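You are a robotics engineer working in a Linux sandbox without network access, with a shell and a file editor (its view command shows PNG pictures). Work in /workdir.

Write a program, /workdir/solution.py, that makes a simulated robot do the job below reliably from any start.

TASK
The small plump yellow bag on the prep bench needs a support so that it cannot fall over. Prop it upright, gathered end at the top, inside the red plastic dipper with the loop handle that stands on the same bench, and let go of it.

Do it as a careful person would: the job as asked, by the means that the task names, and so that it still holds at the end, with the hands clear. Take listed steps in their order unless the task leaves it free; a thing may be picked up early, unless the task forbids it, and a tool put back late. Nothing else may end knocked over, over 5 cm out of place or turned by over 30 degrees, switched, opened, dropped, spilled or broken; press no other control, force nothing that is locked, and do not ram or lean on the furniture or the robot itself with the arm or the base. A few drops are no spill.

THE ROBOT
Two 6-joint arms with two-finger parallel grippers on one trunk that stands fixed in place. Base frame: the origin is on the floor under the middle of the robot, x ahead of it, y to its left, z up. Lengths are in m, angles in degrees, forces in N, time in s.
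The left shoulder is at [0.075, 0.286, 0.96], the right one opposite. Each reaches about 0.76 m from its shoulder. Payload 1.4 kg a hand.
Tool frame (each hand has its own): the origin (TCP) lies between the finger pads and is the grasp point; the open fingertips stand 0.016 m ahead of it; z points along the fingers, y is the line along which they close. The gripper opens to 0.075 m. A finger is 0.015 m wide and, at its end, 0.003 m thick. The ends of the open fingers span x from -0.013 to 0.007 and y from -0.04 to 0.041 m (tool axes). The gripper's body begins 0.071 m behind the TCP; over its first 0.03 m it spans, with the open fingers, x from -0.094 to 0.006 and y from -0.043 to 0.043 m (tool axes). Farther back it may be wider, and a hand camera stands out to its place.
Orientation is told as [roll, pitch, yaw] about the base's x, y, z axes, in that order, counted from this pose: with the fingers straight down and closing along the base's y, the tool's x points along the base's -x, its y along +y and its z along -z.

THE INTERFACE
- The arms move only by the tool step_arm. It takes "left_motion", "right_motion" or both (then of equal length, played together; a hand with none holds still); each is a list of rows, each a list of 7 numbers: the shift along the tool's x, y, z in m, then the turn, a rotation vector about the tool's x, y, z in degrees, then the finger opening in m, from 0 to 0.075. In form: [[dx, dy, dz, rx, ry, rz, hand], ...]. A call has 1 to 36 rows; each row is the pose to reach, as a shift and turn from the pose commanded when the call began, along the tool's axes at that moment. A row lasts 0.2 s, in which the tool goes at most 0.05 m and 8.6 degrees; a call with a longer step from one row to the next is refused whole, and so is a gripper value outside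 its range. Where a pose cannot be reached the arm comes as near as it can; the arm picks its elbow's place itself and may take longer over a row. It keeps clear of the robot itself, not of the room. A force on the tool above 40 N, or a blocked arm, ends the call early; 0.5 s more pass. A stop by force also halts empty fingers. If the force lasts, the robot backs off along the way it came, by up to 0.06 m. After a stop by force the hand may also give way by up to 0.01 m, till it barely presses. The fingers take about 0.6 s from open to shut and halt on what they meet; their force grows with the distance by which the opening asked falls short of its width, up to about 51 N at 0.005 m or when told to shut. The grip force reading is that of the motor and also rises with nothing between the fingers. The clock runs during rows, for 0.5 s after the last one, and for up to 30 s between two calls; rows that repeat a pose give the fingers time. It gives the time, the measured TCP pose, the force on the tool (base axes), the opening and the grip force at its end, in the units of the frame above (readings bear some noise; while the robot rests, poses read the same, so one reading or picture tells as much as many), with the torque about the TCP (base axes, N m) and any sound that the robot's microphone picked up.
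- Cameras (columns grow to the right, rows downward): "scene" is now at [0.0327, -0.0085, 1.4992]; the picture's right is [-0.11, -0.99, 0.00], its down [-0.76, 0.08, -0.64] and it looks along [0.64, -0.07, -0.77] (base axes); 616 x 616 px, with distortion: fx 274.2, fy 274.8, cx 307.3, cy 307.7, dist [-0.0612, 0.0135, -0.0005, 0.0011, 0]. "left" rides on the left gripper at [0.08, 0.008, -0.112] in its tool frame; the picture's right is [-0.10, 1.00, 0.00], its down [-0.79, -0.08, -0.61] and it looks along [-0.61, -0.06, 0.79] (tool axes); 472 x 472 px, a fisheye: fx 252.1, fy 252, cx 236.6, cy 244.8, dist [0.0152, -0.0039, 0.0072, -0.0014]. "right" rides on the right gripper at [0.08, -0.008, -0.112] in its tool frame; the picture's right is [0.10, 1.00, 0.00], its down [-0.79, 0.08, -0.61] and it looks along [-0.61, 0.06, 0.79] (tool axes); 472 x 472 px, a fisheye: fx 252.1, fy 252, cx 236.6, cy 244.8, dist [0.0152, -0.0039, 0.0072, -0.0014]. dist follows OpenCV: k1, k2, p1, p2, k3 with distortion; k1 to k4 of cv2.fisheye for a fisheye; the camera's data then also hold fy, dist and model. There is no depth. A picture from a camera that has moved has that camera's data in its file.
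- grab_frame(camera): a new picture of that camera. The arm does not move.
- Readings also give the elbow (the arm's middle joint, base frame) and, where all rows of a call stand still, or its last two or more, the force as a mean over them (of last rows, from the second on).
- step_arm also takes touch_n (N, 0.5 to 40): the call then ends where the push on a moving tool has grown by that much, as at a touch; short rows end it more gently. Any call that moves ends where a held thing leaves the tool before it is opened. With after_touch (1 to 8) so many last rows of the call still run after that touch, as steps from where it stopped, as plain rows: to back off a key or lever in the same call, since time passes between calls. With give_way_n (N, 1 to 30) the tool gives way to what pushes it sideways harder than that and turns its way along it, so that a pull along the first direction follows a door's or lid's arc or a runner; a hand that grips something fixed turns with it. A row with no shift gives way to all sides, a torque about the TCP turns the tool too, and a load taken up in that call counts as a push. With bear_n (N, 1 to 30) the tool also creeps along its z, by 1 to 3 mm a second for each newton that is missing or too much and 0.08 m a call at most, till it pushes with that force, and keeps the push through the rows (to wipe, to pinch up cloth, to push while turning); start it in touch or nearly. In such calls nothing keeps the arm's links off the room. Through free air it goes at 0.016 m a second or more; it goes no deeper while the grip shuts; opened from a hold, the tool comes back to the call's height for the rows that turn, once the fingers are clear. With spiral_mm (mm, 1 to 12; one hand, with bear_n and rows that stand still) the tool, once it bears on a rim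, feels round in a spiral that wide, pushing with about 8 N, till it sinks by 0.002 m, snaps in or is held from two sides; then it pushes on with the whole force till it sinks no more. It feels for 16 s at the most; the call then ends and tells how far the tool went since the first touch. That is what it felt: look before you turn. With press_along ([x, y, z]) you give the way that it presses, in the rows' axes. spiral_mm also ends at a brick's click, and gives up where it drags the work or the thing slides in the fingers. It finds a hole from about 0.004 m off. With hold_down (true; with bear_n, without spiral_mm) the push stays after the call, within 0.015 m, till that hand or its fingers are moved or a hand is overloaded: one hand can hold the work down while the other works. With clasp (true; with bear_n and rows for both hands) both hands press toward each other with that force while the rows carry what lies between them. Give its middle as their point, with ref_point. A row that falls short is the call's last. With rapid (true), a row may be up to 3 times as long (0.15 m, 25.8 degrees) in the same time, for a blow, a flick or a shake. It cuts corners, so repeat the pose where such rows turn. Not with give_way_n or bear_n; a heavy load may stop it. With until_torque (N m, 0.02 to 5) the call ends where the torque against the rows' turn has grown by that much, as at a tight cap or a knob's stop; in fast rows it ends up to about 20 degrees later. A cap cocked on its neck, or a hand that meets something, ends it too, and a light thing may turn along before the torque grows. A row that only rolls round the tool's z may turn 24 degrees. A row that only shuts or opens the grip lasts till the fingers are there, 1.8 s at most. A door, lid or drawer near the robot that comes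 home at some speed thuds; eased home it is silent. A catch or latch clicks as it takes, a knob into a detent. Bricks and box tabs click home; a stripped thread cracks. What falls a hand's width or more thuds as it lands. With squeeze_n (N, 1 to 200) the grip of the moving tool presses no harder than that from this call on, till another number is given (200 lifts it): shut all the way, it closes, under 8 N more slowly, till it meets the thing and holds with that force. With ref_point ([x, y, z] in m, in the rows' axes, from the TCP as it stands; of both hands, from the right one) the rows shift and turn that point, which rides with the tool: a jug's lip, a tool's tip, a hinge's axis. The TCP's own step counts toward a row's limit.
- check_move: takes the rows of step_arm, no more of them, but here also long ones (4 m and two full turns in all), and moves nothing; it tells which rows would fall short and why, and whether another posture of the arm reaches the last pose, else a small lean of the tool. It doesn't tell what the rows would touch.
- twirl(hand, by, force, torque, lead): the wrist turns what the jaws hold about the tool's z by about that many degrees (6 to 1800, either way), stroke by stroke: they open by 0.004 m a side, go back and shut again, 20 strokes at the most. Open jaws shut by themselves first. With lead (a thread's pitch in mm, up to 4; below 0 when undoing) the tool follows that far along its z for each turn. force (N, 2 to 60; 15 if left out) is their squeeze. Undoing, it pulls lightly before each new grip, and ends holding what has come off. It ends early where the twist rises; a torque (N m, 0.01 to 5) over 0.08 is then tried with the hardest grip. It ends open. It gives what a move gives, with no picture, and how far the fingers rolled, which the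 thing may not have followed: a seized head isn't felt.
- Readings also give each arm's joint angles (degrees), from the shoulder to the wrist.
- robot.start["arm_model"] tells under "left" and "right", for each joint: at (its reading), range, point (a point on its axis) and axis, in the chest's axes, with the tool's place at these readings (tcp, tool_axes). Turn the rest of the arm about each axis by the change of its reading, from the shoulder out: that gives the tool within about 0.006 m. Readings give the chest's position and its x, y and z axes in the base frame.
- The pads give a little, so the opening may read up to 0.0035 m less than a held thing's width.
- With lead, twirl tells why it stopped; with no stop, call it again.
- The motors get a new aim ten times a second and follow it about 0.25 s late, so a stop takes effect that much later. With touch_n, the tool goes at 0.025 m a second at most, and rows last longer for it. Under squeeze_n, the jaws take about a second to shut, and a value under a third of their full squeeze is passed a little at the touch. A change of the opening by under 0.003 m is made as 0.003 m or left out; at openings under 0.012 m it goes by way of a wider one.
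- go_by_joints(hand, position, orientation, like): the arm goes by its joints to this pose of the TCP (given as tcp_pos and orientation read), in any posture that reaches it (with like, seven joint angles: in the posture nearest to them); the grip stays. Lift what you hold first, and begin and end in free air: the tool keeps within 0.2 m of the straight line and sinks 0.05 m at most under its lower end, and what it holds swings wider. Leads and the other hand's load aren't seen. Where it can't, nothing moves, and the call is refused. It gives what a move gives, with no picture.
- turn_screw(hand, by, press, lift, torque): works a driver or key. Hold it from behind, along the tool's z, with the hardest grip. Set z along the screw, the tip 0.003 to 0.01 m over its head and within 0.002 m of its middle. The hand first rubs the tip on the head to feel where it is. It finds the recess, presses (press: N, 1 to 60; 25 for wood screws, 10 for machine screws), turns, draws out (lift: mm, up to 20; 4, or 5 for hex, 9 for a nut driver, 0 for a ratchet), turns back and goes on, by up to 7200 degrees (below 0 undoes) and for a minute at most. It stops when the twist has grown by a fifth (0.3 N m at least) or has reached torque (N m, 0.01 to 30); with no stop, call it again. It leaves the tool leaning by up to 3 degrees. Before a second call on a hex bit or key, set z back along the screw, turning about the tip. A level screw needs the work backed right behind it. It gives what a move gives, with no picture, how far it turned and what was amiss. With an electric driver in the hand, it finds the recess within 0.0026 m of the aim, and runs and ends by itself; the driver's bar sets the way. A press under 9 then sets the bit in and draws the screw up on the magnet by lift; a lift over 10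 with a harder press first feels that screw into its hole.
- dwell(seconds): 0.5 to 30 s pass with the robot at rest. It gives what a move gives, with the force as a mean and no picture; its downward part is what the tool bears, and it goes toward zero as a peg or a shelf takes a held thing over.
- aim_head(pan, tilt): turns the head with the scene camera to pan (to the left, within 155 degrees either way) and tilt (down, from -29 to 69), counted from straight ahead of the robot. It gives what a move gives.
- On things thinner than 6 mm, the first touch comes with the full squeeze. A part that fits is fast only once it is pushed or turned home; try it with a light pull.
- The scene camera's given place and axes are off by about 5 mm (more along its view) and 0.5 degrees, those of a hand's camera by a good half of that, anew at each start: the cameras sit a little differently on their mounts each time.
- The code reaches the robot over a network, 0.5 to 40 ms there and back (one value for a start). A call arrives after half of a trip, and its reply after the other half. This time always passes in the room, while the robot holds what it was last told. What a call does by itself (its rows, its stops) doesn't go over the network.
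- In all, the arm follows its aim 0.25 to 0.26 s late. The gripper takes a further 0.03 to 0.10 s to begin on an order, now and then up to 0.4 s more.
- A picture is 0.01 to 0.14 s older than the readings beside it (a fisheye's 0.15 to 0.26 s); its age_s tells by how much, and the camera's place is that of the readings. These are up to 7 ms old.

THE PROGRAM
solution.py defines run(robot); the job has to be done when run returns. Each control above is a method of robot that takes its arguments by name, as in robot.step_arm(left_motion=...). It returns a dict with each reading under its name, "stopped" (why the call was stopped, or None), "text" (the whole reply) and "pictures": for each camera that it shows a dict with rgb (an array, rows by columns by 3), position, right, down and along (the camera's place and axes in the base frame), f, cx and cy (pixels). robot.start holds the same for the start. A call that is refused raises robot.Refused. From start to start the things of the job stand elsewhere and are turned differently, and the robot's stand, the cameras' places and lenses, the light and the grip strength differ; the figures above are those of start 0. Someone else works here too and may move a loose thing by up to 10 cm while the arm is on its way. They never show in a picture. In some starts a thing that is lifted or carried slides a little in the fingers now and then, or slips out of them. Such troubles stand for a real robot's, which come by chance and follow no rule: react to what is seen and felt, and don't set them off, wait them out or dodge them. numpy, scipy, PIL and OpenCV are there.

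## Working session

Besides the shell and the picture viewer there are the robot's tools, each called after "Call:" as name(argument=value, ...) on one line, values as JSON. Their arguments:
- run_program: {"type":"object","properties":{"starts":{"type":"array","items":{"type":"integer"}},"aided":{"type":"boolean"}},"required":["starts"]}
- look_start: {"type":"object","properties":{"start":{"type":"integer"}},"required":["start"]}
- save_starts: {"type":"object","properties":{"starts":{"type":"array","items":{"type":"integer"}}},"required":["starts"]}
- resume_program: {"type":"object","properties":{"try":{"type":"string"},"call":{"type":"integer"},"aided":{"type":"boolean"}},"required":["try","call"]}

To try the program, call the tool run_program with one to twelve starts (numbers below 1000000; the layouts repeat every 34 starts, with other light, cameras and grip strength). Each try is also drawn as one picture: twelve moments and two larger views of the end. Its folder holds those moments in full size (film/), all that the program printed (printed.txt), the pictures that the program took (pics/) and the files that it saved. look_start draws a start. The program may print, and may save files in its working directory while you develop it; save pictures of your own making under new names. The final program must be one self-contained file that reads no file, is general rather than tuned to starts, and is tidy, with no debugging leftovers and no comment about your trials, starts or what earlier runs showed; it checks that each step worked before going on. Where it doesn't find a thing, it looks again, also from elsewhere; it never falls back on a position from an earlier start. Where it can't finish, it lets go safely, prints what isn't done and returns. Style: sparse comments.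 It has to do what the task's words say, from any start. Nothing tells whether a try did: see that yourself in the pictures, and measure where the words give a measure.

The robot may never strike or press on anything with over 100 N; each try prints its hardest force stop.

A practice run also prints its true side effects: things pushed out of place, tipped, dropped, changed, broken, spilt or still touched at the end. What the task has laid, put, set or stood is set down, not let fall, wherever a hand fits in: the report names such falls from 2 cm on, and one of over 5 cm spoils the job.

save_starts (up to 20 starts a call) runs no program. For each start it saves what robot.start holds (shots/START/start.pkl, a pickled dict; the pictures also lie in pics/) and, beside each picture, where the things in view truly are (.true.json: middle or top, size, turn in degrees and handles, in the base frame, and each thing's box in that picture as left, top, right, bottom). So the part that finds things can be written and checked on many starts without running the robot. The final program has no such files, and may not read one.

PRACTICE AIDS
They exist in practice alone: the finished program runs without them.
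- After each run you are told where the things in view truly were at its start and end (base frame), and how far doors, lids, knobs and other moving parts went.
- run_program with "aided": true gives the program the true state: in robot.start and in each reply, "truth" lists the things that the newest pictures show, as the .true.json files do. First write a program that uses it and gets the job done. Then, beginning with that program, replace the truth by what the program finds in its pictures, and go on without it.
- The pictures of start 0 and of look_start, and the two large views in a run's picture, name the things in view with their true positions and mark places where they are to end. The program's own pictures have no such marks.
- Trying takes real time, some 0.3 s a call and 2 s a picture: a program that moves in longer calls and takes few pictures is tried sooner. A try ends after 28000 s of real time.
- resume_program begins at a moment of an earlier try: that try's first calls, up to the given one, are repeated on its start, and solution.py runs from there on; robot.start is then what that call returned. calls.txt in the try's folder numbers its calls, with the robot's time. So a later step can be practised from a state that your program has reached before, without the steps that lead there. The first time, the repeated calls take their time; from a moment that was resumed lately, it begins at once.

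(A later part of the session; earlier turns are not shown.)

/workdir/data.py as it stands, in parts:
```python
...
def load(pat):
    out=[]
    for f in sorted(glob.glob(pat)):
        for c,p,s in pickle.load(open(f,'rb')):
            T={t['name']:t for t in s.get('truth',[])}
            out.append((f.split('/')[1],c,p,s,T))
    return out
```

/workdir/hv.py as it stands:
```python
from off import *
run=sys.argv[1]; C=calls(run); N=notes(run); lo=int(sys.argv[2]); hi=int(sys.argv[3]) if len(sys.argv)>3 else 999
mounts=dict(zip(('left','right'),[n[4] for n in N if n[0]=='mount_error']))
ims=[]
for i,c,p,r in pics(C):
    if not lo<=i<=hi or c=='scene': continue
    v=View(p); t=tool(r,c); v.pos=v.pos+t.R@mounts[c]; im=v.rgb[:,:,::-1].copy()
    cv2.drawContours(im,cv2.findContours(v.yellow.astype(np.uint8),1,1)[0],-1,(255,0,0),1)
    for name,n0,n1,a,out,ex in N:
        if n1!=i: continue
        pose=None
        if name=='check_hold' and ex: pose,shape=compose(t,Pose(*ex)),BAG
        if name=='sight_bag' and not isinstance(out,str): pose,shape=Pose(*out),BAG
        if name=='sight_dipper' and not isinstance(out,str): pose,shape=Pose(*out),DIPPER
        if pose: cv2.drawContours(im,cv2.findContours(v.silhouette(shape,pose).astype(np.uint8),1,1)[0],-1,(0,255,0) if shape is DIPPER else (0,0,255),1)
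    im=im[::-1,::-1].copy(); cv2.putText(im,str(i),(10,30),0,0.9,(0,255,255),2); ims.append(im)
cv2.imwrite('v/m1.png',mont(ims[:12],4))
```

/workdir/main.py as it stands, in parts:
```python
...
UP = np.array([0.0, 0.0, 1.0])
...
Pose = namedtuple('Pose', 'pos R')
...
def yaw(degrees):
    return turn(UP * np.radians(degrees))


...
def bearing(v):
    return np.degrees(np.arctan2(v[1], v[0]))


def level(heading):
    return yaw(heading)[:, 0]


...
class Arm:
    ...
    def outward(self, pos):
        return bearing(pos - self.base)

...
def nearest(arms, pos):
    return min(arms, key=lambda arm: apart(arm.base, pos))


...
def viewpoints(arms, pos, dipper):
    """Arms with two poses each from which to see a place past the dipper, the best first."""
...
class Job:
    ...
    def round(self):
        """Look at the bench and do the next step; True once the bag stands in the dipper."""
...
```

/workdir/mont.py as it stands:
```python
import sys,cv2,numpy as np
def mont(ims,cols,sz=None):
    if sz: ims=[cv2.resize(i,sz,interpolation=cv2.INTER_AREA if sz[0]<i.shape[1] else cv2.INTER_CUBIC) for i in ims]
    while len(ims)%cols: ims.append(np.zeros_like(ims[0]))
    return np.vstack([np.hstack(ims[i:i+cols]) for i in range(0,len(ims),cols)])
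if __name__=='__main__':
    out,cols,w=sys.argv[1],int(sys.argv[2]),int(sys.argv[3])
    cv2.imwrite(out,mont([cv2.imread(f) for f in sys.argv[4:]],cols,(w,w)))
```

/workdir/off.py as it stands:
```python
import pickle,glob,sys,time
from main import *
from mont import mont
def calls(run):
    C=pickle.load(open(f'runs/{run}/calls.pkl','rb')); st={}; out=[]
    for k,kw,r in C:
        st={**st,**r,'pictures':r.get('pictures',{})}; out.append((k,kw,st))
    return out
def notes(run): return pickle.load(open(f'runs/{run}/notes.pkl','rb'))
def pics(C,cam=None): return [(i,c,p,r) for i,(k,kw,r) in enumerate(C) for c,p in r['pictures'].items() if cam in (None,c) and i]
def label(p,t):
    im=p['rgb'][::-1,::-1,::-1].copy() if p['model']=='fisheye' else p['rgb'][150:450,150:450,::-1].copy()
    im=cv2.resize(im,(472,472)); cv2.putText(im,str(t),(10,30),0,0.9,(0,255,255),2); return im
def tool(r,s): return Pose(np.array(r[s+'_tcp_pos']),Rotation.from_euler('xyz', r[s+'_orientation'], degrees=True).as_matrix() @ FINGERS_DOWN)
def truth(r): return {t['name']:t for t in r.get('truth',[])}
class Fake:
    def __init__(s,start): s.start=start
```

```bash
cd /workdir && cat > t12.py <<'EOF'
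from off import *
import json,os
for s in range(20):
    d=pickle.load(open(f'shots/{s}/start.pkl','rb'))
    job=Job(Fake(d))
    T={t['name']:t for t in json.load(open(f'shots/{s}/pics/000_scene.true.json'))['things']}
    if 'mung bean packet' not in T or 'water dipper' not in T: print(s,'missing'); continue
    b=np.array(T['mung bean packet']['centre']); W=T['water dipper']; dp=Pose(np.array(W['centre'])+0.045*UP-0.0235*level(W['yaw']),yaw(W['yaw']))
    t=time.time(); o=viewpoints(job.arms,b,dp)
    print(s,b.round(2),dp.pos.round(2),nearest(job.arms,b).side,[(a.side[0],[round(bearing(p.R[:,2])-a.outward(b)) for p in ps]) for a,ps in o[:4]],len(o),round(time.time()-t,2))
EOF
python t12.py
```

```text
0 [ 0.53 -0.18  0.86] [0.55 0.13 0.89] right [('r', [0, 30]), ('r', [-15, 15]), ('r', [15, 45]), ('r', [-30, 0])] 12 0.11
1 [ 0.61 -0.19  0.86] [0.59 0.16 0.89] right [('r', [0, 30]), ('r', [-15, 15]), ('r', [15, 45]), ('r', [-30, 0])] 10 0.14
2 [ 0.63 -0.18  0.86] [0.52 0.09 0.89] right [('r', [0, 30]), ('r', [-15, 15]), ('r', [15, 45]), ('r', [-30, 0])] 10 0.15
3 [ 0.52 -0.06  0.86] [0.6  0.1  0.89] right [('r', [0, 30]), ('r', [-15, 15]), ('r', [15, 45]), ('l', [0, -30])] 14 0.09
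4 [ 0.51 -0.07  0.86] [0.55 0.09 0.89] right [('r', [0, 30]), ('r', [-15, 15]), ('r', [15, 45]), ('l', [0, -30])] 14 0.09
5 [ 0.51 -0.11  0.86] [0.54 0.14 0.89] right [('r', [0, 30]), ('r', [-15, 15]), ('r', [15, 45]), ('r', [-30, 0])] 12 0.1
6 [ 0.63 -0.23  0.86] [0.56 0.13 0.89] right [('r', [0, 30]), ('r', [-15, 15]), ('r', [15, 45]), ('r', [-30, 0])] 8 0.16
7 [ 0.51 -0.14  0.86] [0.58 0.03 0.89] right [('r', [0, 30]), ('r', [-15, 15]), ('r', [15, 45]), ('r', [-30, 0])] 12 0.1
8 [ 0.62 -0.15  0.86] [0.55 0.1  0.89] right [('r', [0, 30]), ('r', [-15, 15]), ('r', [15, 45]), ('r', [-30, 0])] 10 0.14
9 [ 0.56 -0.08  0.86] [0.62 0.09 0.89] right [('r', [0, 30]), ('r', [-15, 15]), ('r', [15, 45]), ('l', [0, -30])] 12 0.1
10 [ 0.58 -0.1   0.86] [0.63 0.16 0.89] right [('r', [0, 30]), ('r', [-15, 15]), ('r', [15, 45]), ('r', [-30, 0])] 12 0.1
11 [ 0.69 -0.05  0.86] [0.58 0.15 0.89] right [('r', [0, 30]), ('r', [-15, 15]), ('r', [15, 45]), ('l', [0, -30])] 8 0.16
12 [ 0.54 -0.18  0.86] [0.54 0.09 0.89] right [('r', [0, 30]), ('r', [-15, 15]), ('r', [15, 45]), ('r', [-30, 0])] 12 0.11
13 [ 0.58 -0.13  0.86] [0.61 0.14 0.89] right [('r', [0, 30]), ('r', [-15, 15]), ('r', [15, 45]), ('r', [-30, 0])] 12 0.11
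14 [ 0.64 -0.19  0.86] [0.61 0.09 0.89] right [('r', [0, 30]), ('r', [-15, 15]), ('r', [15, 45]), ('r', [-30, 0])] 6 0.17
15 [ 0.65 -0.2   0.86] [0.53 0.1  0.89] right [('r', [0, 30]), ('r', [-15, 15]), ('r', [15, 45]), ('r', [-30, 0])] 6 0.17
16 [ 0.6  -0.09  0.86] [0.53 0.25 0.89] right [('r', [0, 30]), ('r', [-15, 15]), ('r', [15, 45]), ('l', [0, -30])] 12 0.11
17 [ 0.63 -0.09  0.86] [0.62 0.15 0.89] right [('r', [0, 30]), ('r', [-15, 15]), ('r', [15, 45]), ('l', [0, -30])] 10 0.14
18 [ 0.59 -0.13  0.86] [0.57 0.09 0.89] right [('r', [0, 30]), ('r', [-15, 15]), ('r', [15, 45]), ('r', [-30, 0])] 12 0.12
19 [ 0.65 -0.13  0.86] [0.57 0.07 0.89] right [('r', [0, 30]), ('r', [-15, 15]), ('r', [15, 45]), ('r', [-30, 0])] 8 0.14
```

Call:
run_program(starts=[68,69,70,71,72,73,80,81,82,83,84,85])

```text
start 68: the program ran to its end; ended at 79 s after 55 calls; force stops 0; side effects: none; picture: runs/023_start68/film.png
truly, at the start (base frame, m): mung bean packet middle [0.534, -0.179, 0.857], turned -66.0 degrees; water dipper middle [0.532, 0.145, 0.845], turned 138.0 degrees
truly, at the end (base frame, m): mung bean packet middle [0.557, 0.126, 0.861], turned -38.0 degrees; dipper top [0.55, 0.129, 0.804], turned 138.0 degrees; water dipper middle [0.532, 0.145, 0.845], turned 138.0 degrees
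truly, parts that move: spoon drawer slides from 0 (shut) to 315 (open) mm: 0 at the start, 0 to 0 on the way, 0 at the end; utensil drawer slides from 0 (shut) to 315 (open) mm: 0 at the start, 0 to 0 on the way, 0 at the end
9 plan stands [ 0.54 -0.18] left h -45 l 55 0.079 askew 14 None
inspect 2.9

start 69: the program ran to its end; ended at 135 s after 101 calls; force stops 0; side effects: none; picture: runs/023_start69/film.png
truly, at the start (base frame, m): mung bean packet middle [0.611, -0.191, 0.857], turned -139.0 degrees; dipper top [0.587, 0.162, 0.804], turned -87.0 degrees; water dipper middle [0.588, 0.138, 0.845], turned -87.0 degrees
truly, at the end (base frame, m): mung bean packet middle [0.597, 0.161, 0.861], turned 179.0 degrees; dipper top [0.587, 0.162, 0.804], turned -87.0 degrees; water dipper middle [0.588, 0.138, 0.845], turned -87.0 degrees
truly, parts that move: spoon drawer slides from 0 (shut) to 315 (open) mm: 0 at the start, 0 to 0 on the way, 0 at the end; utensil drawer slides from 0 (shut) to 315 (open) mm: 0 at the start, 0 to 0 on the way, 0 at the end
10 plan stands [ 0.62 -0.18] right h 12 l 50 0.066 askew 14 [ 0.52 -0.02  0.87]
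53 plan stands [ 0.53 -0.02] left h -4 l 45 0.076 askew 16 None
inspect 1.0

start 70: the program ran to its end; ended at 71 s after 52 calls; force stops 0; side effects: none; picture: runs/023_start70/film.png
truly, at the start (base frame, m): mung bean packet middle [0.631, -0.185, 0.857], turned -25.0 degrees; water dipper middle [0.522, 0.07, 0.845], turned -77.0 degrees
truly, at the end (base frame, m): mung bean packet middle [0.531, 0.082, 0.861], turned -11.0 degrees; dipper top [0.516, 0.093, 0.804], turned -77.0 degrees; water dipper middle [0.522, 0.07, 0.845], turned -77.0 degrees
truly, parts that move: spoon drawer slides from 0 (shut) to 315 (open) mm: 0 at the start, 0 to 0 on the way, 0 at the end; utensil drawer slides from 0 (shut) to 315 (open) mm: 0 at the start, 0 to 0 on the way, 0 at the end
10 plan stands [ 0.64 -0.19] right h 1 l 45 0.076 askew 15 None
inspect 3.1

start 71: the program ran to its end; ended at 79 s after 58 calls; force stops 0; side effects: none; picture: runs/023_start71/film.png
truly, at the start (base frame, m): mung bean packet middle [0.516, -0.061, 0.857], turned 155.0 degrees; dipper top [0.599, 0.101, 0.804], turned 89.0 degrees; water dipper middle [0.599, 0.124, 0.845], turned 89.0 degrees
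truly, at the end (base frame, m): mung bean packet middle [0.607, 0.097, 0.861], turned 168.0 degrees; dipper top [0.599, 0.101, 0.804], turned 89.0 degrees
truly, parts that move: spoon drawer slides from 0 (shut) to 315 (open) mm: 0 at the start, 0 to 0 on the way, 0 at the end
10 plan stands [ 0.52 -0.06] left h -28 l 45 0.076 askew 12 None
inspect 2.1

start 72: the program ran to its end; ended at 75 s after 59 calls; force stops 0; side effects: none; picture: runs/023_start72/film.png
truly, at the start (base frame, m): mung bean packet middle [0.51, -0.067, 0.857], turned -146.0 degrees; water dipper middle [0.577, 0.087, 0.845], turned -4.0 degrees
truly, at the end (base frame, m): mung bean packet middle [0.563, 0.094, 0.861], turned -132.0 degrees; dipper top [0.553, 0.088, 0.804], turned -4.0 degrees
truly, parts that move: spoon drawer slides from 0 (shut) to 315 (open) mm: 0 at the start, 0 to 0 on the way, 0 at the end
9 plan stands [ 0.52 -0.07] right h 27 l 50 0.077 askew 2 None
inspect 2.7

start 73: the program ran to its end; ended at 84 s after 58 calls; force stops 0; side effects: none; picture: runs/023_start73/film.png
truly, at the start (base frame, m): mung bean packet middle [0.508, -0.113, 0.857], turned -96.0 degrees; dipper top [0.541, 0.143, 0.804], turned 66.0 degrees; water dipper middle [0.551, 0.164, 0.845], turned 66.0 degrees
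truly, at the end (base frame, m): mung bean packet middle [0.546, 0.138, 0.861], turned -31.0 degrees; dipper top [0.541, 0.143, 0.804], turned 66.0 degrees; water dipper middle [0.551, 0.164, 0.845], turned 66.0 degrees
truly, parts that move: spoon drawer slides from 0 (shut) to 315 (open) mm: 0 at the start, 0 to 0 on the way, 0 at the end; utensil drawer slides from 0 (shut) to 315 (open) mm: 0 at the start, 0 to 0 on the way, 0 at the end
10 plan stands [ 0.51 -0.12] left h -83 l 45 0.076 askew 22 None
inspect 2.7

start 80: the program ran to its end; ended at 73 s after 55 calls; force stops 0; side effects: none; picture: runs/023_start80/film.png
truly, at the start (base frame, m): mung bean packet middle [0.536, -0.18, 0.857], turned 177.0 degrees; water dipper middle [0.564, 0.092, 0.845], turned 13.0 degrees
truly, at the end (base frame, m): mung bean packet middle [0.542, 0.091, 0.861], turned -155.0 degrees; dipper top [0.541, 0.087, 0.804], turned 13.0 degrees
truly, parts that move: spoon drawer slides from 0 (shut) to 315 (open) mm: 0 at the start, 0 to 0 on the way, 0 at the end; utensil drawer slides from 0 (shut) to 315 (open) mm: 0 at the start, 0 to 0 on the way, 0 at the end
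10 plan stands [ 0.54 -0.18] right h 13 l 45 0.076 askew 12 None
inspect 3.4

start 81: the program ran to its end; ended at 83 s after 58 calls; force stops 0; side effects: none; picture: runs/023_start81/film.png
truly, at the start (base frame, m): mung bean packet middle [0.582, -0.131, 0.857], turned -83.0 degrees; water dipper middle [0.632, 0.135, 0.845], turned 0.0 degrees
truly, at the end (base frame, m): mung bean packet middle [0.616, 0.128, 0.861], turned -31.0 degrees; dipper top [0.604, 0.133, 0.804], turned 4.0 degrees
truly, parts that move: spoon drawer slides from 0 (shut) to 315 (open) mm: 0 at the start, 0 to 0 on the way, 0 at the end; utensil drawer slides from 0 (shut) to 315 (open) mm: 0 at the start, 0 to 0 on the way, 0 at the end
10 plan stands [ 0.58 -0.13] left h -60 l 55 0.079 askew 15 None
inspect 2.6

start 82: the program ran to its end; ended at 74 s after 55 calls; force stops 0; side effects: none; picture: runs/023_start82/film.png
truly, at the start (base frame, m): mung bean packet middle [0.645, -0.189, 0.857], turned 40.0 degrees; water dipper middle [0.607, 0.114, 0.845], turned 90.0 degrees
truly, at the end (base frame, m): mung bean packet middle [0.617, 0.098, 0.861], turned 54.0 degrees; dipper top [0.607, 0.091, 0.804], turned 90.0 degrees
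truly, parts that move: spoon drawer slides from 0 (shut) to 315 (open) mm: 0 at the start, 0 to 0 on the way, 0 at the end; utensil drawer slides from 0 (shut) to 315 (open) mm: 0 at the start, 0 to 0 on the way, 0 at the end
10 plan stands [ 0.65 -0.2 ] right h 15 l 60 0.081 askew 12 None
inspect 0.8

start 83: the program ran to its end; ended at 77 s after 58 calls; force stops 0; side effects: none; picture: runs/023_start83/film.png
truly, at the start (base frame, m): mung bean packet middle [0.653, -0.203, 0.857], turned -124.0 degrees; water dipper middle [0.546, 0.114, 0.845], turned 28.0 degrees
truly, at the end (base frame, m): mung bean packet middle [0.53, 0.109, 0.861], turned -125.0 degrees; dipper top [0.525, 0.103, 0.804], turned 28.0 degrees; water dipper middle [0.546, 0.114, 0.845], turned 28.0 degrees
truly, parts that move: spoon drawer slides from 0 (shut) to 315 (open) mm: 0 at the start, 0 to 0 on the way, 0 at the end; utensil drawer slides from 0 (shut) to 315 (open) mm: 0 at the start, 0 to 0 on the way, 0 at the end
10 plan stands [ 0.66 -0.2 ] right h 44 l 50 0.077 askew 15 None
inspect 2.4

start 84: the program ran to its end; ended at 125 s after 93 calls; force stops 0; side effects: none; picture: runs/023_start84/film.png
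truly, at the start (base frame, m): mung bean packet middle [0.599, -0.092, 0.857], turned -105.0 degrees; dipper top [0.534, 0.253, 0.804], turned 67.0 degrees; water dipper middle [0.543, 0.275, 0.845], turned 67.0 degrees
truly, at the end (base frame, m): mung bean packet middle [0.534, 0.259, 0.861], turned -168.0 degrees; dipper top [0.534, 0.253, 0.804], turned 67.0 degrees; water dipper middle [0.543, 0.275, 0.845], turned 67.0 degrees
truly, parts that move: spoon drawer slides from 0 (shut) to 315 (open) mm: 0 at the start, 0 to 0 on the way, 0 at the end; utensil drawer slides from 0 (shut) to 315 (open) mm: 0 at the start, 0 to 0 on the way, 0 at the end
10 plan stands [ 0.6  -0.09] right h 56 l 50 0.066 askew 16 [0.55 0.04 0.87]
47 plan stands [0.55 0.04] left h -13 l 45 0.076 askew 12 None
inspect 1.0

start 85: the program ran to its end; ended at 70 s after 46 calls; force stops 0; side effects: none; picture: runs/023_start85/film.png
truly, at the start (base frame, m): mung bean packet middle [0.63, -0.089, 0.857], turned 97.0 degrees; water dipper middle [0.637, 0.139, 0.845], turned -23.0 degrees
truly, at the end (base frame, m): mung bean packet middle [0.633, 0.161, 0.861], turned 154.0 degrees; dipper top [0.616, 0.148, 0.804], turned -23.0 degrees
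truly, parts that move: spoon drawer slides from 0 (shut) to 315 (open) mm: 0 at the start, 0 to 0 on the way, 0 at the end
10 plan stands [ 0.64 -0.09] left h -49 l 60 0.081 askew 28 None
34 round TROUBLE the left arm was stopped: stopped in row 4 (left hand): the held thing left the tool; the commanded pose is now the measured one
inspect 4.6
```

```bash
cd /workdir && python show.py 023_start85 8 60; sed -n 25,48p runs/023_start85/calls.txt | cut -c1-260; python hv.py 023_start85 16 60
```

```text
9 t14 move r [ 576 -168  965] h50 l52 err [ 2. -1.  1.] 0d Fz -1.3 op 0.0749 
10 best_turn (40.76, '[640 -92 852] yaw 105 tilt 0.0>0') | None
10 best_turn (290.08, '[665 -95 830] yaw -72 tilt 90.0>-162') | None
10 sight_bag [636 -89 857] yaw 103 tilt 1.2>142 | None
11 t17 move r [ 542 -211 1008] h50 l52 err [ 1.  0. -2.] 0d Fz 1.5 op 0.0749 
12 t21 move r [ 330 -430 1040] h0 l10 err [-1. -1.  0.] 0d Fz -3.3 op 0.0749 
13 t26 move l [578 -20 968] h-49 l60 err [-2. -3.  3.] 0d Fz -1.0 op 0.0749 
14 find_dipper None | None
15 sight_bag [628 -96 855] yaw 100 tilt 2.9>41 | None
16 t28 move l [588 -45 924] h-49 l60 err [ 0.  1. -0.] 1d Fz 0.0 op 0.0749 
17 sight_bag [628 -95 856] yaw 100 tilt 2.8>39 | None
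18 t30 move l [604 -63 910] h-49 l60 err [2. 0. 2.] 1d Fz 0.3 op 0.0749 
19 sight_bag [630 -95 855] yaw 99 tilt 3.1>37 | None
20 t32 move l [620 -80 896] h-49 l60 err [-0.  2.  0.] 0d Fz 0.2 op 0.0749 
21 sight_bag [629 -94 855] yaw 100 tilt 2.5>39 | None
22 t33 move l [630 -93 886] h-49 l60 err [-0. -1. -0.] 0d Fz -0.3 op 0.0749 
23 sight_bag [631 -95 853] yaw 97 tilt 2.8>40 | None
25 check_hold  (array([25., -2., 15.]), '[630 -95 855] yaw 96 tilt 2.4>33') | None
26 t39 move l [632 -93 914] h-49 l60 err [-1.  0. -2.] 0d Fz -2.8 op 0.0589 
27 check_hold  (array([25., -2., 15.]), '[629 -95 883] yaw 96 tilt 2.5>28') | None
28 t41 move l [606 -76 999] h-49 l60 err [ 0.  1. -3.] 1d Fz -3.8 op 0.0589 
29 check_hold  (array([25., -2., 15.]), '[604 -77 966] yaw 96 tilt 2.9>20') | None
30 find_dipper None | None
31 t46 move l [607 153 999] h-13 l59 err [ 2. -1.  1.] 0d Fz -1.9 op 0.0589 
32 sight_dipper [618 146 892] yaw -25 tilt 1.2>79 | None
32 check_hold  (array([25., -2., 15.]), '[608 149 970] yaw 131 tilt 2.9>53') | None
34 t50 move l [625 147 992] h-13 l60 err [ 7. -1. 26.] 4d Fz -0.2 op 0.0008 EXC the left arm was stopped: stopped in row 4 (left hand): the held thing left the tool; the commanded pose is now the measured one
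34 round EXC the left arm was stopped: stopped in row 4 (left hand): the held thing left the tool; the commanded pose is now the measured one 
36 t54 move l [ 630  147 1028] h-13 l65 err [-0. -1. -5.] 1d Fz -1.0 op 0.0749 
37 t55 move l [ 630  147 1028] h-13 l65 err [1. 1. 1.] 0d Fz -1.7 op 0.0749 
39 t58 move l [ 591  158 1056] h-13 l65 err [ 0. -1.  3.] 0d Fz 1.4 op 0.0749 
39 let_go None 
40 t62 move l [ 330  430 1040] h0 l10 err [-1.  1.  1.] 0d Fz -2.5 op 0.0749 
41 find_dipper [628 148 887] yaw -25 tilt 0.0>0 | None
41 bag_inside (0.87, '[662 165 852] yaw 176 tilt 10.2>148') | None
41 find_bag ['[662 165 852] yaw 176 tilt 0.0>0'] | None
42 t65 move l [531 174 965] h-15 l52 err [-3. -3. -3.] 0d Fz 1.0 op 0.0749 
43 sight_dipper [615 142 889] yaw -25 tilt 1.4>139 | None
43 bag_inside (0.91, '[636 153 855] yaw 151 tilt 5.8>112') | None
43 inspect 4.579429361461172 
43 round True 
44 t67 move l [ 475  185 1005] h-15 l52 err [2. 1. 3.] 1d Fz 0.4 op 0.0749 
45 t70 move l [ 330  430 1040] h0 l10 err [ 1.  0. -1.] 1d Fz -2.8 op 0.0749 
25 36.8 s grab_frame
26 38.6 s step_arm
27 38.7 s grab_frame
28 41.1 s step_arm
29 41.2 s grab_frame
30 41.3 s grab_frame
31 45.9 s step_arm
32 46.0 s grab_frame
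33 48.5 s step_arm
34 50.3 s step_arm
35 52.4 s step_arm
36 53.7 s step_arm
37 54.9 s step_arm
38 56.0 s step_arm
39 58.0 s step_arm
40 61.7 s step_arm
41 61.7 s grab_frame
42 65.4 s step_arm
43 65.5 s grab_frame
44 67.3 s step_arm
45 70.4 s step_arm
46 70.5 s grab_frame
```

View /workdir/runs/023_start85/film.png

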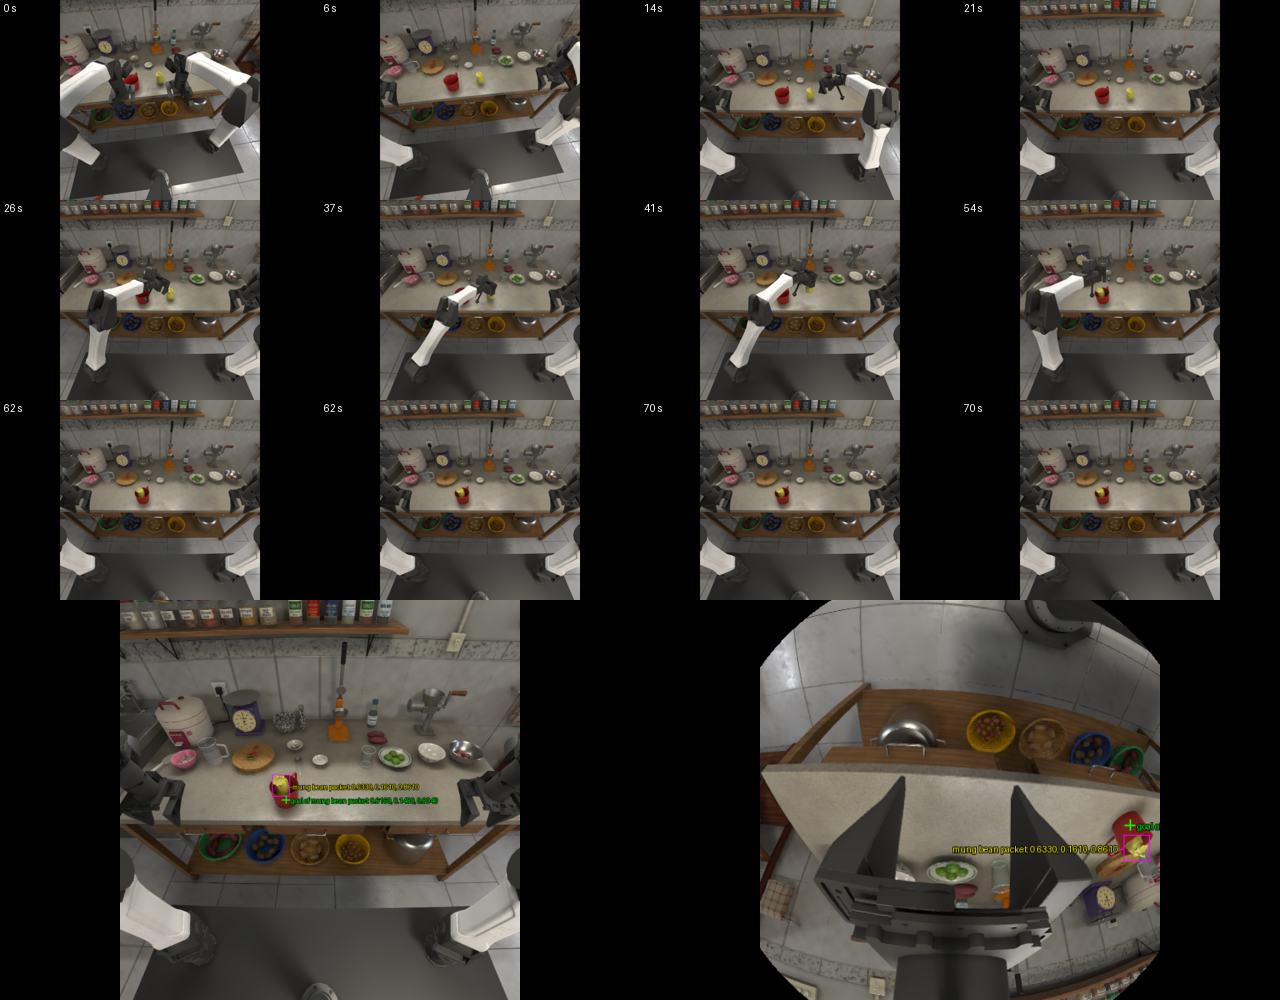

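```bash
cd /workdir && python - <<'EOF'
from off import *
C=calls('023_start85')
for i in (24,26,28,31,33,34):
    k,kw,r=C[i]
    print(i,k,len(kw.get('left_motion',[])),{a:b for a,b in kw.items() if 'motion' not in a}); print(r['text'][:900]); print()
print(np.round(C[33][1]['left_motion'],4))
EOF
```

```text
24 step_arm 8 {'squeeze_n': 18}
t: 36.8
left_tcp_pos: [0.632, -0.0931, 0.8843]
left_orientation: [-5.5, -59.8, -44.0]
left_wrist_force: [2.4, -0.8, 1.2]
left_mean force: [-1.56, 1.16, 0.64]
left_torque: [0.03, -0.04, 0.05]
left_opening: 0.0589
left_grasp_force: 13.9
left_joint angles: [31.0, 67.4, 0.0, 40.2, 13.9, 73.3, -6.8]
left_elbow: [0.286, 0.1642, 1.061]
right_tcp_pos: [0.3286, -0.4308, 1.0401]
right_orientation: [0.3, -9.9, 0.1]
right_wrist_force: [-3.3, 1.8, -3.0]
right_mean force: [-3.35, 1.92, -3.08]
right_torque: [0.02, -0.05, 0.04]
right_opening: 0.0749
right_grasp_force: 0.0
right_joint angles: [-24.9, 8.0, 0.0, 81.2, 81.9, 85.6, -24.7]
right_elbow: [0.1119, -0.324, 1.221]
left joints allow a turn about the tool's z of: [110.0, -120.0]
chest position: [0.0002, -0.0002, 0.96]
chest axes: [[1.0, 0.0, 0.0], [0.0, 1.0, 0.0], [0.0, 0.0, 1.0]]
head pan, tilt: [-0.1, 50.0]

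26 step_arm 6 {}
t: 38.6
left_tcp_pos: [0.6312, -0.0929, 0.9119]
left_orientation: [-5.6, -59.6, -44.0]
left_wrist_force: [0.8, -0.8, -2.8]
left_mean force: [1.84, -0.8, -2.39]
left_torque: [0.0, 0.0, 0.01]
left_opening: 0.0589
left_grasp_force: 14.0
left_joint angles: [31.0, 67.0, 0.0, 34.7, 20.0, 73.3, -6.8]
left_elbow: [0.2849, 0.1651, 1.063]
right_tcp_pos: [0.3286, -0.4308, 1.0401]
right_orientation: [0.3, -9.9, 0.1]
right_wrist_force: [-3.4, 1.9, -3.3]
right_mean force: [-2.95, 1.93, -2.82]
right_torque: [-0.01, -0.04, 0.02]
right_opening: 0.0749
right_grasp_force: 0.0
right_joint angles: [-24.9, 8.0, 0.0, 81.2, 81.9, 85.6, -24.7]
right_elbow: [0.1119, -0.324, 1.221]
left joints allow a turn about the tool's z of: [110.0, -120.0]
chest position: [0.0002, -0.0002, 0.96]
chest axes: [[1.0, 0.0, 0.0], [0.0, 1.0, 0.0], [0.0, 0.0, 1.0]]
head pan, tilt: [-0.1, 50.0]

28 step_arm 9 {}
t: 41.1
left_tcp_pos: [0.6065, -0.075, 0.9956]
left_orientation: [-6.0, -59.1, -43.5]
left_wrist_force: [0.1, 0.0, -3.8]
left_mean force: [-2.59, 1.29, -5.42]
left_torque: [-0.01, -0.1, 0.04]
left_opening: 0.0589
left_grasp_force: 14.6
left_joint angles: [30.7, 56.2, 0.0, 35.8, 30.2, 73.0, -6.9]
left_elbow: [0.2661, 0.178, 1.1069]
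right_tcp_pos: [0.3286, -0.4308, 1.0401]
right_orientation: [0.3, -9.9, 0.1]
right_wrist_force: [-3.1, 2.3, -3.0]
right_mean force: [-3.3, 2.01, -3.07]
right_torque: [0.01, -0.06, 0.01]
right_opening: 0.0749
right_grasp_force: 0.0
right_joint angles: [-24.9, 8.0, 0.0, 81.2, 81.9, 85.6, -24.7]
right_elbow: [0.1119, -0.324, 1.221]
left joints allow a turn about the tool's z of: [110.0, -120.0]
chest position: [0.0002, -0.0002, 0.96]
chest axes: [[1.0, 0.0, 0.0], [0.0, 1.0, 0.0], [0.0, 0.0, 1.0]]
head pan, tilt: [-0.1, 50.0]

31 step_arm 20 {}
t: 45.9
left_tcp_pos: [0.609, 0.1521, 0.9993]
left_orientation: [-6.0, -59.0, -8.5]
left_wrist_force: [5.7, -1.3, -1.9]
left_mean force: [5.67, -1.77, -1.32]
left_torque: [0.02, 0.06, -0.04]
left_opening: 0.0589
left_grasp_force: 14.2
left_joint angles: [14.6, 25.9, 0.0, 86.4, 8.5, 89.2, 3.1]
left_elbow: [0.1912, 0.2661, 1.197]
right_tcp_pos: [0.3286, -0.4308, 1.0401]
right_orientation: [0.3, -9.9, 0.1]
right_wrist_force: [-3.4, 2.1, -2.8]
right_mean force: [-3.45, 1.79, -3.24]
right_torque: [0.01, -0.09, 0.02]
right_opening: 0.0749
right_grasp_force: 0.2
right_joint angles: [-24.9, 8.0, 0.0, 81.2, 81.9, 85.6, -24.7]
right_elbow: [0.1119, -0.324, 1.221]
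left joints allow a turn about the tool's z of: [120.0, -110.0]
chest position: [0.0002, -0.0002, 0.96]
chest axes: [[1.0, 0.0, 0.0], [0.0, 1.0, 0.0], [0.0, 0.0, 1.0]]
head pan, tilt: [-0.1, 50.0]

33 step_arm 4 {}
t: 48.5
left_tcp_pos: [0.6324, 0.1457, 1.0174]
left_orientation: [-4.3, -64.5, -9.3]
left_wrist_force: [-4.7, 1.7, -1.2]
left_mean force: [-3.76, 1.64, -0.8]
left_torque: [-0.02, -0.06, -0.05]
left_opening: 0.0285
left_grasp_force: 0.0
left_joint angles: [15.2, 28.1, 0.0, 83.1, 4.3, 91.1, 2.6]
left_elbow: [0.199, 0.262, 1.1931]
right_tcp_pos: [0.3288, -0.4304, 1.0402]
right_orientation: [0.3, -9.9, 0.2]
right_wrist_force: [-0.4, 0.8, -0.2]
right_mean force: [-3.12, 2.05, -2.94]
right_torque: [-0.02, 0.0, 0.0]
right_opening: 0.0749
right_grasp_force: 0.1
right_joint angles: [-24.8, 8.0, 0.0, 81.2, 81.9, 85.5, -24.7]
right_elbow: [0.1119, -0.324, 1.221]
left joints allow a turn about the tool's z of: [120.0, -110.0]
chest position: [0.0002, -0.0002, 0.96]
chest axes: [[1.0, 0.0, 0.0], [0.0, 1.0, 0.0], [0.0, 0.0, 1.0]]
head pan, tilt: [-0.1, 50.0]
heard: thud
stopped in row 4 (left hand): t

34 step_arm 6 {}
t: 50.3
left_tcp_pos: [0.6324, 0.146, 1.0175]
left_orientation: [-4.3, -64.5, -9.2]
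left_wrist_force: [-0.1, 0.9, -0.2]
left_mean force: [-0.43, 0.05, -0.19]
left_torque: [0.0, 0.0, 0.01]
left_opening: 0.0008
left_grasp_force: 0.1
left_joint angles: [15.2, 28.1, 0.0, 83.1, 4.2, 91.0, 2.6]
left_elbow: [0.199, 0.262, 1.1931]
right_tcp_pos: [0.3288, -0.4303, 1.0402]
right_orientation: [0.3, -9.9, 0.2]
right_wrist_force: [0.6, 0.2, -1.3]
right_mean force: [-0.11, 0.08, 0.21]
right_torque: [0.0, -0.01, -0.02]
right_opening: 0.0749
right_grasp_force: 0.1
right_joint angles: [-24.8, 8.0, 0.0, 81.2, 81.9, 85.5, -24.7]
right_elbow: [0.1119, -0.324, 1.221]
left joints allow a turn about the tool's z of: [120.0, -110.0]
chest position: [0.0002, -0.0002, 0.96]
chest axes: [[1.0, 0.0, 0.0], [0.0, 1.0, 0.0], [0.0, 0.0, 1.0]]
head pan, tilt: [-0.1, 50.0]

[[ 1.5000e-03 -4.0000e-03  1.4400e-02 -2.1290e-01 -3.5690e-01  1.0675e+00
   0.0000e+00]
 [ 8.0000e-04 -4.4000e-03  2.3600e-02 -7.6720e-01 -9.9290e-01  1.5548e+00
   0.0000e+00]
 [ 8.0000e-04 -4.4000e-03  2.3600e-02 -7.6720e-01 -9.9290e-01  1.5548e+00
   0.0000e+00]
 [ 8.0000e-04 -4.4000e-03  2.3600e-02 -7.6720e-01 -9.9290e-01  1.5548e+00
   0.0000e+00]]
```

View /workdir/v/m1.png

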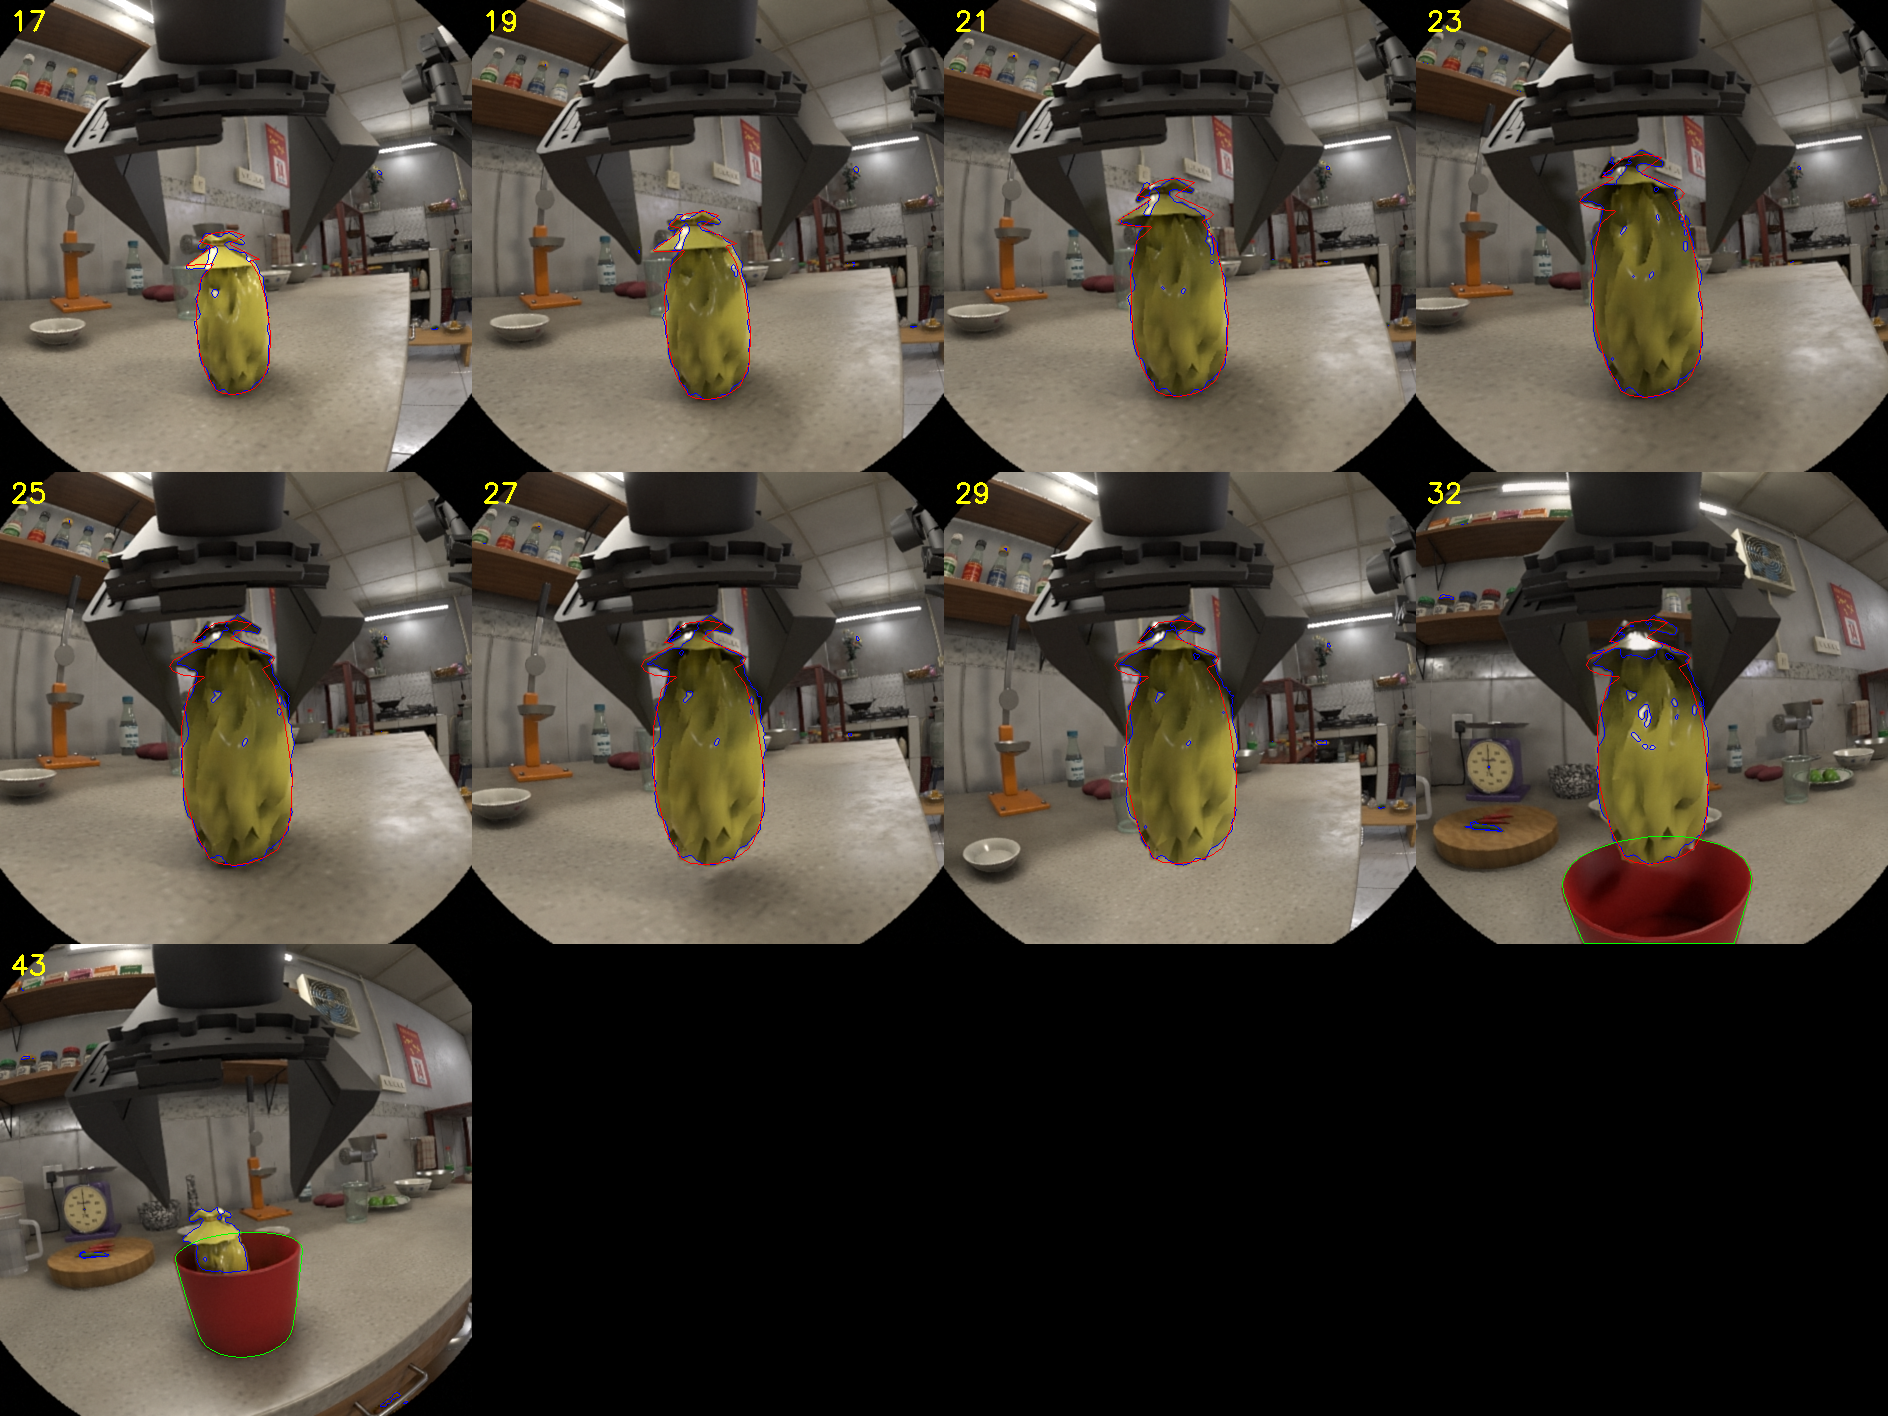

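Call:
resume_program(try="011_start8", call=33, aided=true)

```text
start 8: the program ran to its end; ended at 137 s after 45 calls; force stops 0; side effects: none; picture: runs/024_start8/film.png
truly, at the start (base frame, m): mung bean packet middle [0.623, -0.154, 0.857], turned -165.0 degrees; water dipper middle [0.534, 0.113, 0.845], turned 148.0 degrees
truly, at the end (base frame, m): mung bean packet middle [0.582, 0.04, 0.825], turned 94.0 degrees; dipper top [0.553, 0.128, 0.804], turned 159.0 degrees; water dipper middle [0.53, 0.136, 0.845], turned 159.0 degrees
truly, parts that move: spoon drawer slides from 0 (shut) to 315 (open) mm: 0 at the start, 0 to 0 on the way, 0 at the end
7 round TROUBLE no hand can take the bag where it is
14 round TROUBLE no hand can take the bag where it is
21 round TROUBLE no hand can take the bag where it is
28 round TROUBLE no hand can take the bag where it is
35 round TROUBLE no hand can take the bag where it is
42 round TROUBLE no hand can take the bag where it is
Not done: the bag does not stand upright in the dipper; no hand can take the bag where it is.
```

Call:
resume_program(try="011_start15", call=35, aided=true)

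```text
start 15: the program ran to its end; ended at 178 s after 94 calls; force stops 0; side effects: none; picture: runs/025_start15/film.png
truly, at the start (base frame, m): mung bean packet middle [0.653, -0.203, 0.857], turned -124.0 degrees; dipper top [0.525, 0.103, 0.804], turned 28.0 degrees; water dipper middle [0.546, 0.114, 0.845], turned 28.0 degrees
truly, at the end (base frame, m): mung bean packet middle [0.534, 0.095, 0.861], turned -38.0 degrees; dipper top [0.525, 0.103, 0.804], turned 28.0 degrees; water dipper middle [0.546, 0.114, 0.845], turned 28.0 degrees
truly, parts that move: utensil drawer slides from 0 (shut) to 315 (open) mm: 0 at the start, 0 to 0 on the way, 0 at the end; spoon drawer slides from 0 (shut) to 315 (open) mm: 0 at the start, 0 to 0 on the way, 0 at the end
7 plan lies -127 [ 0.58 -0.27] right h 53 l 45 0.06 askew 90 [ 0.55 -0.14  0.86]
46 plan stands [ 0.56 -0.13] left h -41 l 50 0.077 askew 5 None
inspect 1.8
```

Call:
resume_program(try="011_start2", call=33, aided=true)

```text
start 2: the program ran to its end; ended at 171 s after 93 calls; force stops 0; side effects: dipper was pushed out of place; picture: runs/026_start2/film.png
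truly, at the start (base frame, m): mung bean packet middle [0.631, -0.185, 0.857], turned -25.0 degrees; water dipper middle [0.522, 0.07, 0.845], turned -77.0 degrees
truly, at the end (base frame, m): mung bean packet middle [0.506, 0.119, 0.861], turned 148.0 degrees; dipper top [0.5, 0.12, 0.804], turned -41.0 degrees; water dipper middle [0.518, 0.105, 0.845], turned -41.0 degrees
truly, parts that move: spoon drawer slides from 0 (shut) to 315 (open) mm: 0 at the start, 0 to 0 on the way, 0 at the end; chopstick drawer slides from 0 (shut) to 315 (open) mm: 0 at the start, 0 to 0 on the way, 0 at the end
7 plan lies -165 [0.48 0.01] left h 15 l 40 0.075 askew 90 [0.55 0.28 0.88]
48 plan stands [0.56 0.27] left h -18 l 45 0.076 askew 16 None
inspect 5.2
```

Call:
resume_program(try="011_start4", call=35, aided=true)

```text
start 4: the program ran to its end; ended at 144 s after 46 calls; force stops 0; side effects: none; picture: runs/027_start4/film.png
truly, at the start (base frame, m): mung bean packet middle [0.51, -0.067, 0.857], turned -146.0 degrees; water dipper middle [0.577, 0.086, 0.845], turned -4.0 degrees
truly, at the end (base frame, m): mung bean packet middle [0.641, 0.046, 0.825], turned 106.0 degrees; dipper top [0.548, 0.101, 0.804], turned -2.0 degrees
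truly, parts that move: spoon drawer slides from 0 (shut) to 315 (open) mm: 0 at the start, 0 to 0 on the way, 0 at the end
7 round TROUBLE no hand can take the bag where it is
14 round TROUBLE no hand can take the bag where it is
21 round TROUBLE no hand can take the bag where it is
28 round TROUBLE the bag has been moved
35 round TROUBLE the hand camera does not see the bag
43 round TROUBLE the hand camera does not see the bag
Not done: the bag does not stand upright in the dipper; the hand camera does not see the bag.
```

Call:
resume_program(try="011_start9", call=37, aided=true)

```text
start 9: the program ran to its end; ended at 161 s after 47 calls; force stops 0; side effects: none; picture: runs/028_start9/film.png
truly, at the start (base frame, m): mung bean packet middle [0.556, -0.084, 0.857], turned -155.0 degrees; water dipper middle [0.611, 0.108, 0.845], turned 117.0 degrees
truly, at the end (base frame, m): mung bean packet middle [0.659, 0.007, 0.825], turned 102.0 degrees; dipper top [0.622, 0.088, 0.804], turned 116.0 degrees
truly, parts that move: spoon drawer slides from 0 (shut) to 315 (open) mm: 0 at the start, 0 to 0 on the way, 0 at the end; utensil drawer slides from 0 (shut) to 315 (open) mm: 0 at the start, 0 to 0 on the way, 0 at the end
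7 round TROUBLE no hand can take the bag where it is
14 round TROUBLE no hand can take the bag where it is
21 round TROUBLE no hand can take the bag where it is
28 round TROUBLE no hand can take the bag where it is
36 round TROUBLE no hand can take the bag where it is
44 round TROUBLE the bag has been moved
Not done: the bag does not stand upright in the dipper; the bag has been moved.
```

Call:
resume_program(try="011_start18", call=33, aided=true)

```text
start 18: the program ran to its end; ended at 242 s after 128 calls; force stops 0; side effects: none; picture: runs/029_start18/film.png
truly, at the start (base frame, m): mung bean packet middle [0.593, -0.132, 0.857], turned -166.0 degrees; water dipper middle [0.576, 0.114, 0.845], turned 69.0 degrees
truly, at the end (base frame, m): mung bean packet middle [0.61, 0.121, 0.861], turned 154.0 degrees; dipper top [0.602, 0.12, 0.804], turned 66.0 degrees
truly, parts that move: spoon drawer slides from 0 (shut) to 315 (open) mm: 0 at the start, 0 to 0 on the way, 0 at the end; utensil drawer slides from 0 (shut) to 315 (open) mm: 0 at the start, 0 to 0 on the way, 0 at the end; chopstick drawer slides from 0 (shut) to 315 (open) mm: 0 at the start, 0 to 0 on the way, 0 at the end
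7 round TROUBLE no hand can take the bag where it is
14 round TROUBLE no hand can take the bag where it is
21 round TROUBLE no hand can take the bag where it is
28 round TROUBLE no hand can take the bag where it is
35 plan lies 165 [0.51 0.05] left h 345 l 40 0.075 askew 90 [0.55 0.28 0.88]
78 plan stands [0.56 0.28] left h -27 l 45 0.076 askew 16 None
inspect 2.9
```

Call:
resume_program(try="011_start19", call=37, aided=true)

```text
start 19: the program ran to its end; ended at 165 s after 46 calls; force stops 0; side effects: dip dish was pushed out of place; bench spoon was pushed out of place; picture: runs/030_start19/film.png
truly, at the start (base frame, m): mung bean packet middle [0.648, -0.13, 0.857], turned -107.0 degrees; water dipper middle [0.577, 0.051, 0.845], turned -83.0 degrees
truly, at the end (base frame, m): mung bean packet middle [0.774, -0.001, 0.831], turned -77.0 degrees; dipper top [0.574, 0.075, 0.804], turned -83.0 degrees
truly, parts that move: spoon drawer slides from 0 (shut) to 315 (open) mm: 0 at the start, 0 to 0 on the way, 0 at the end
7 round TROUBLE no hand can take the bag where it is
14 round TROUBLE no hand can take the bag where it is
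21 round TROUBLE no hand can take the bag where it is
29 round TROUBLE no hand can take the bag where it is
36 round TROUBLE no hand can take the bag where it is
43 round TROUBLE no hand can take the bag where it is
Not done: the bag does not stand upright in the dipper; no hand can take the bag where it is.
```

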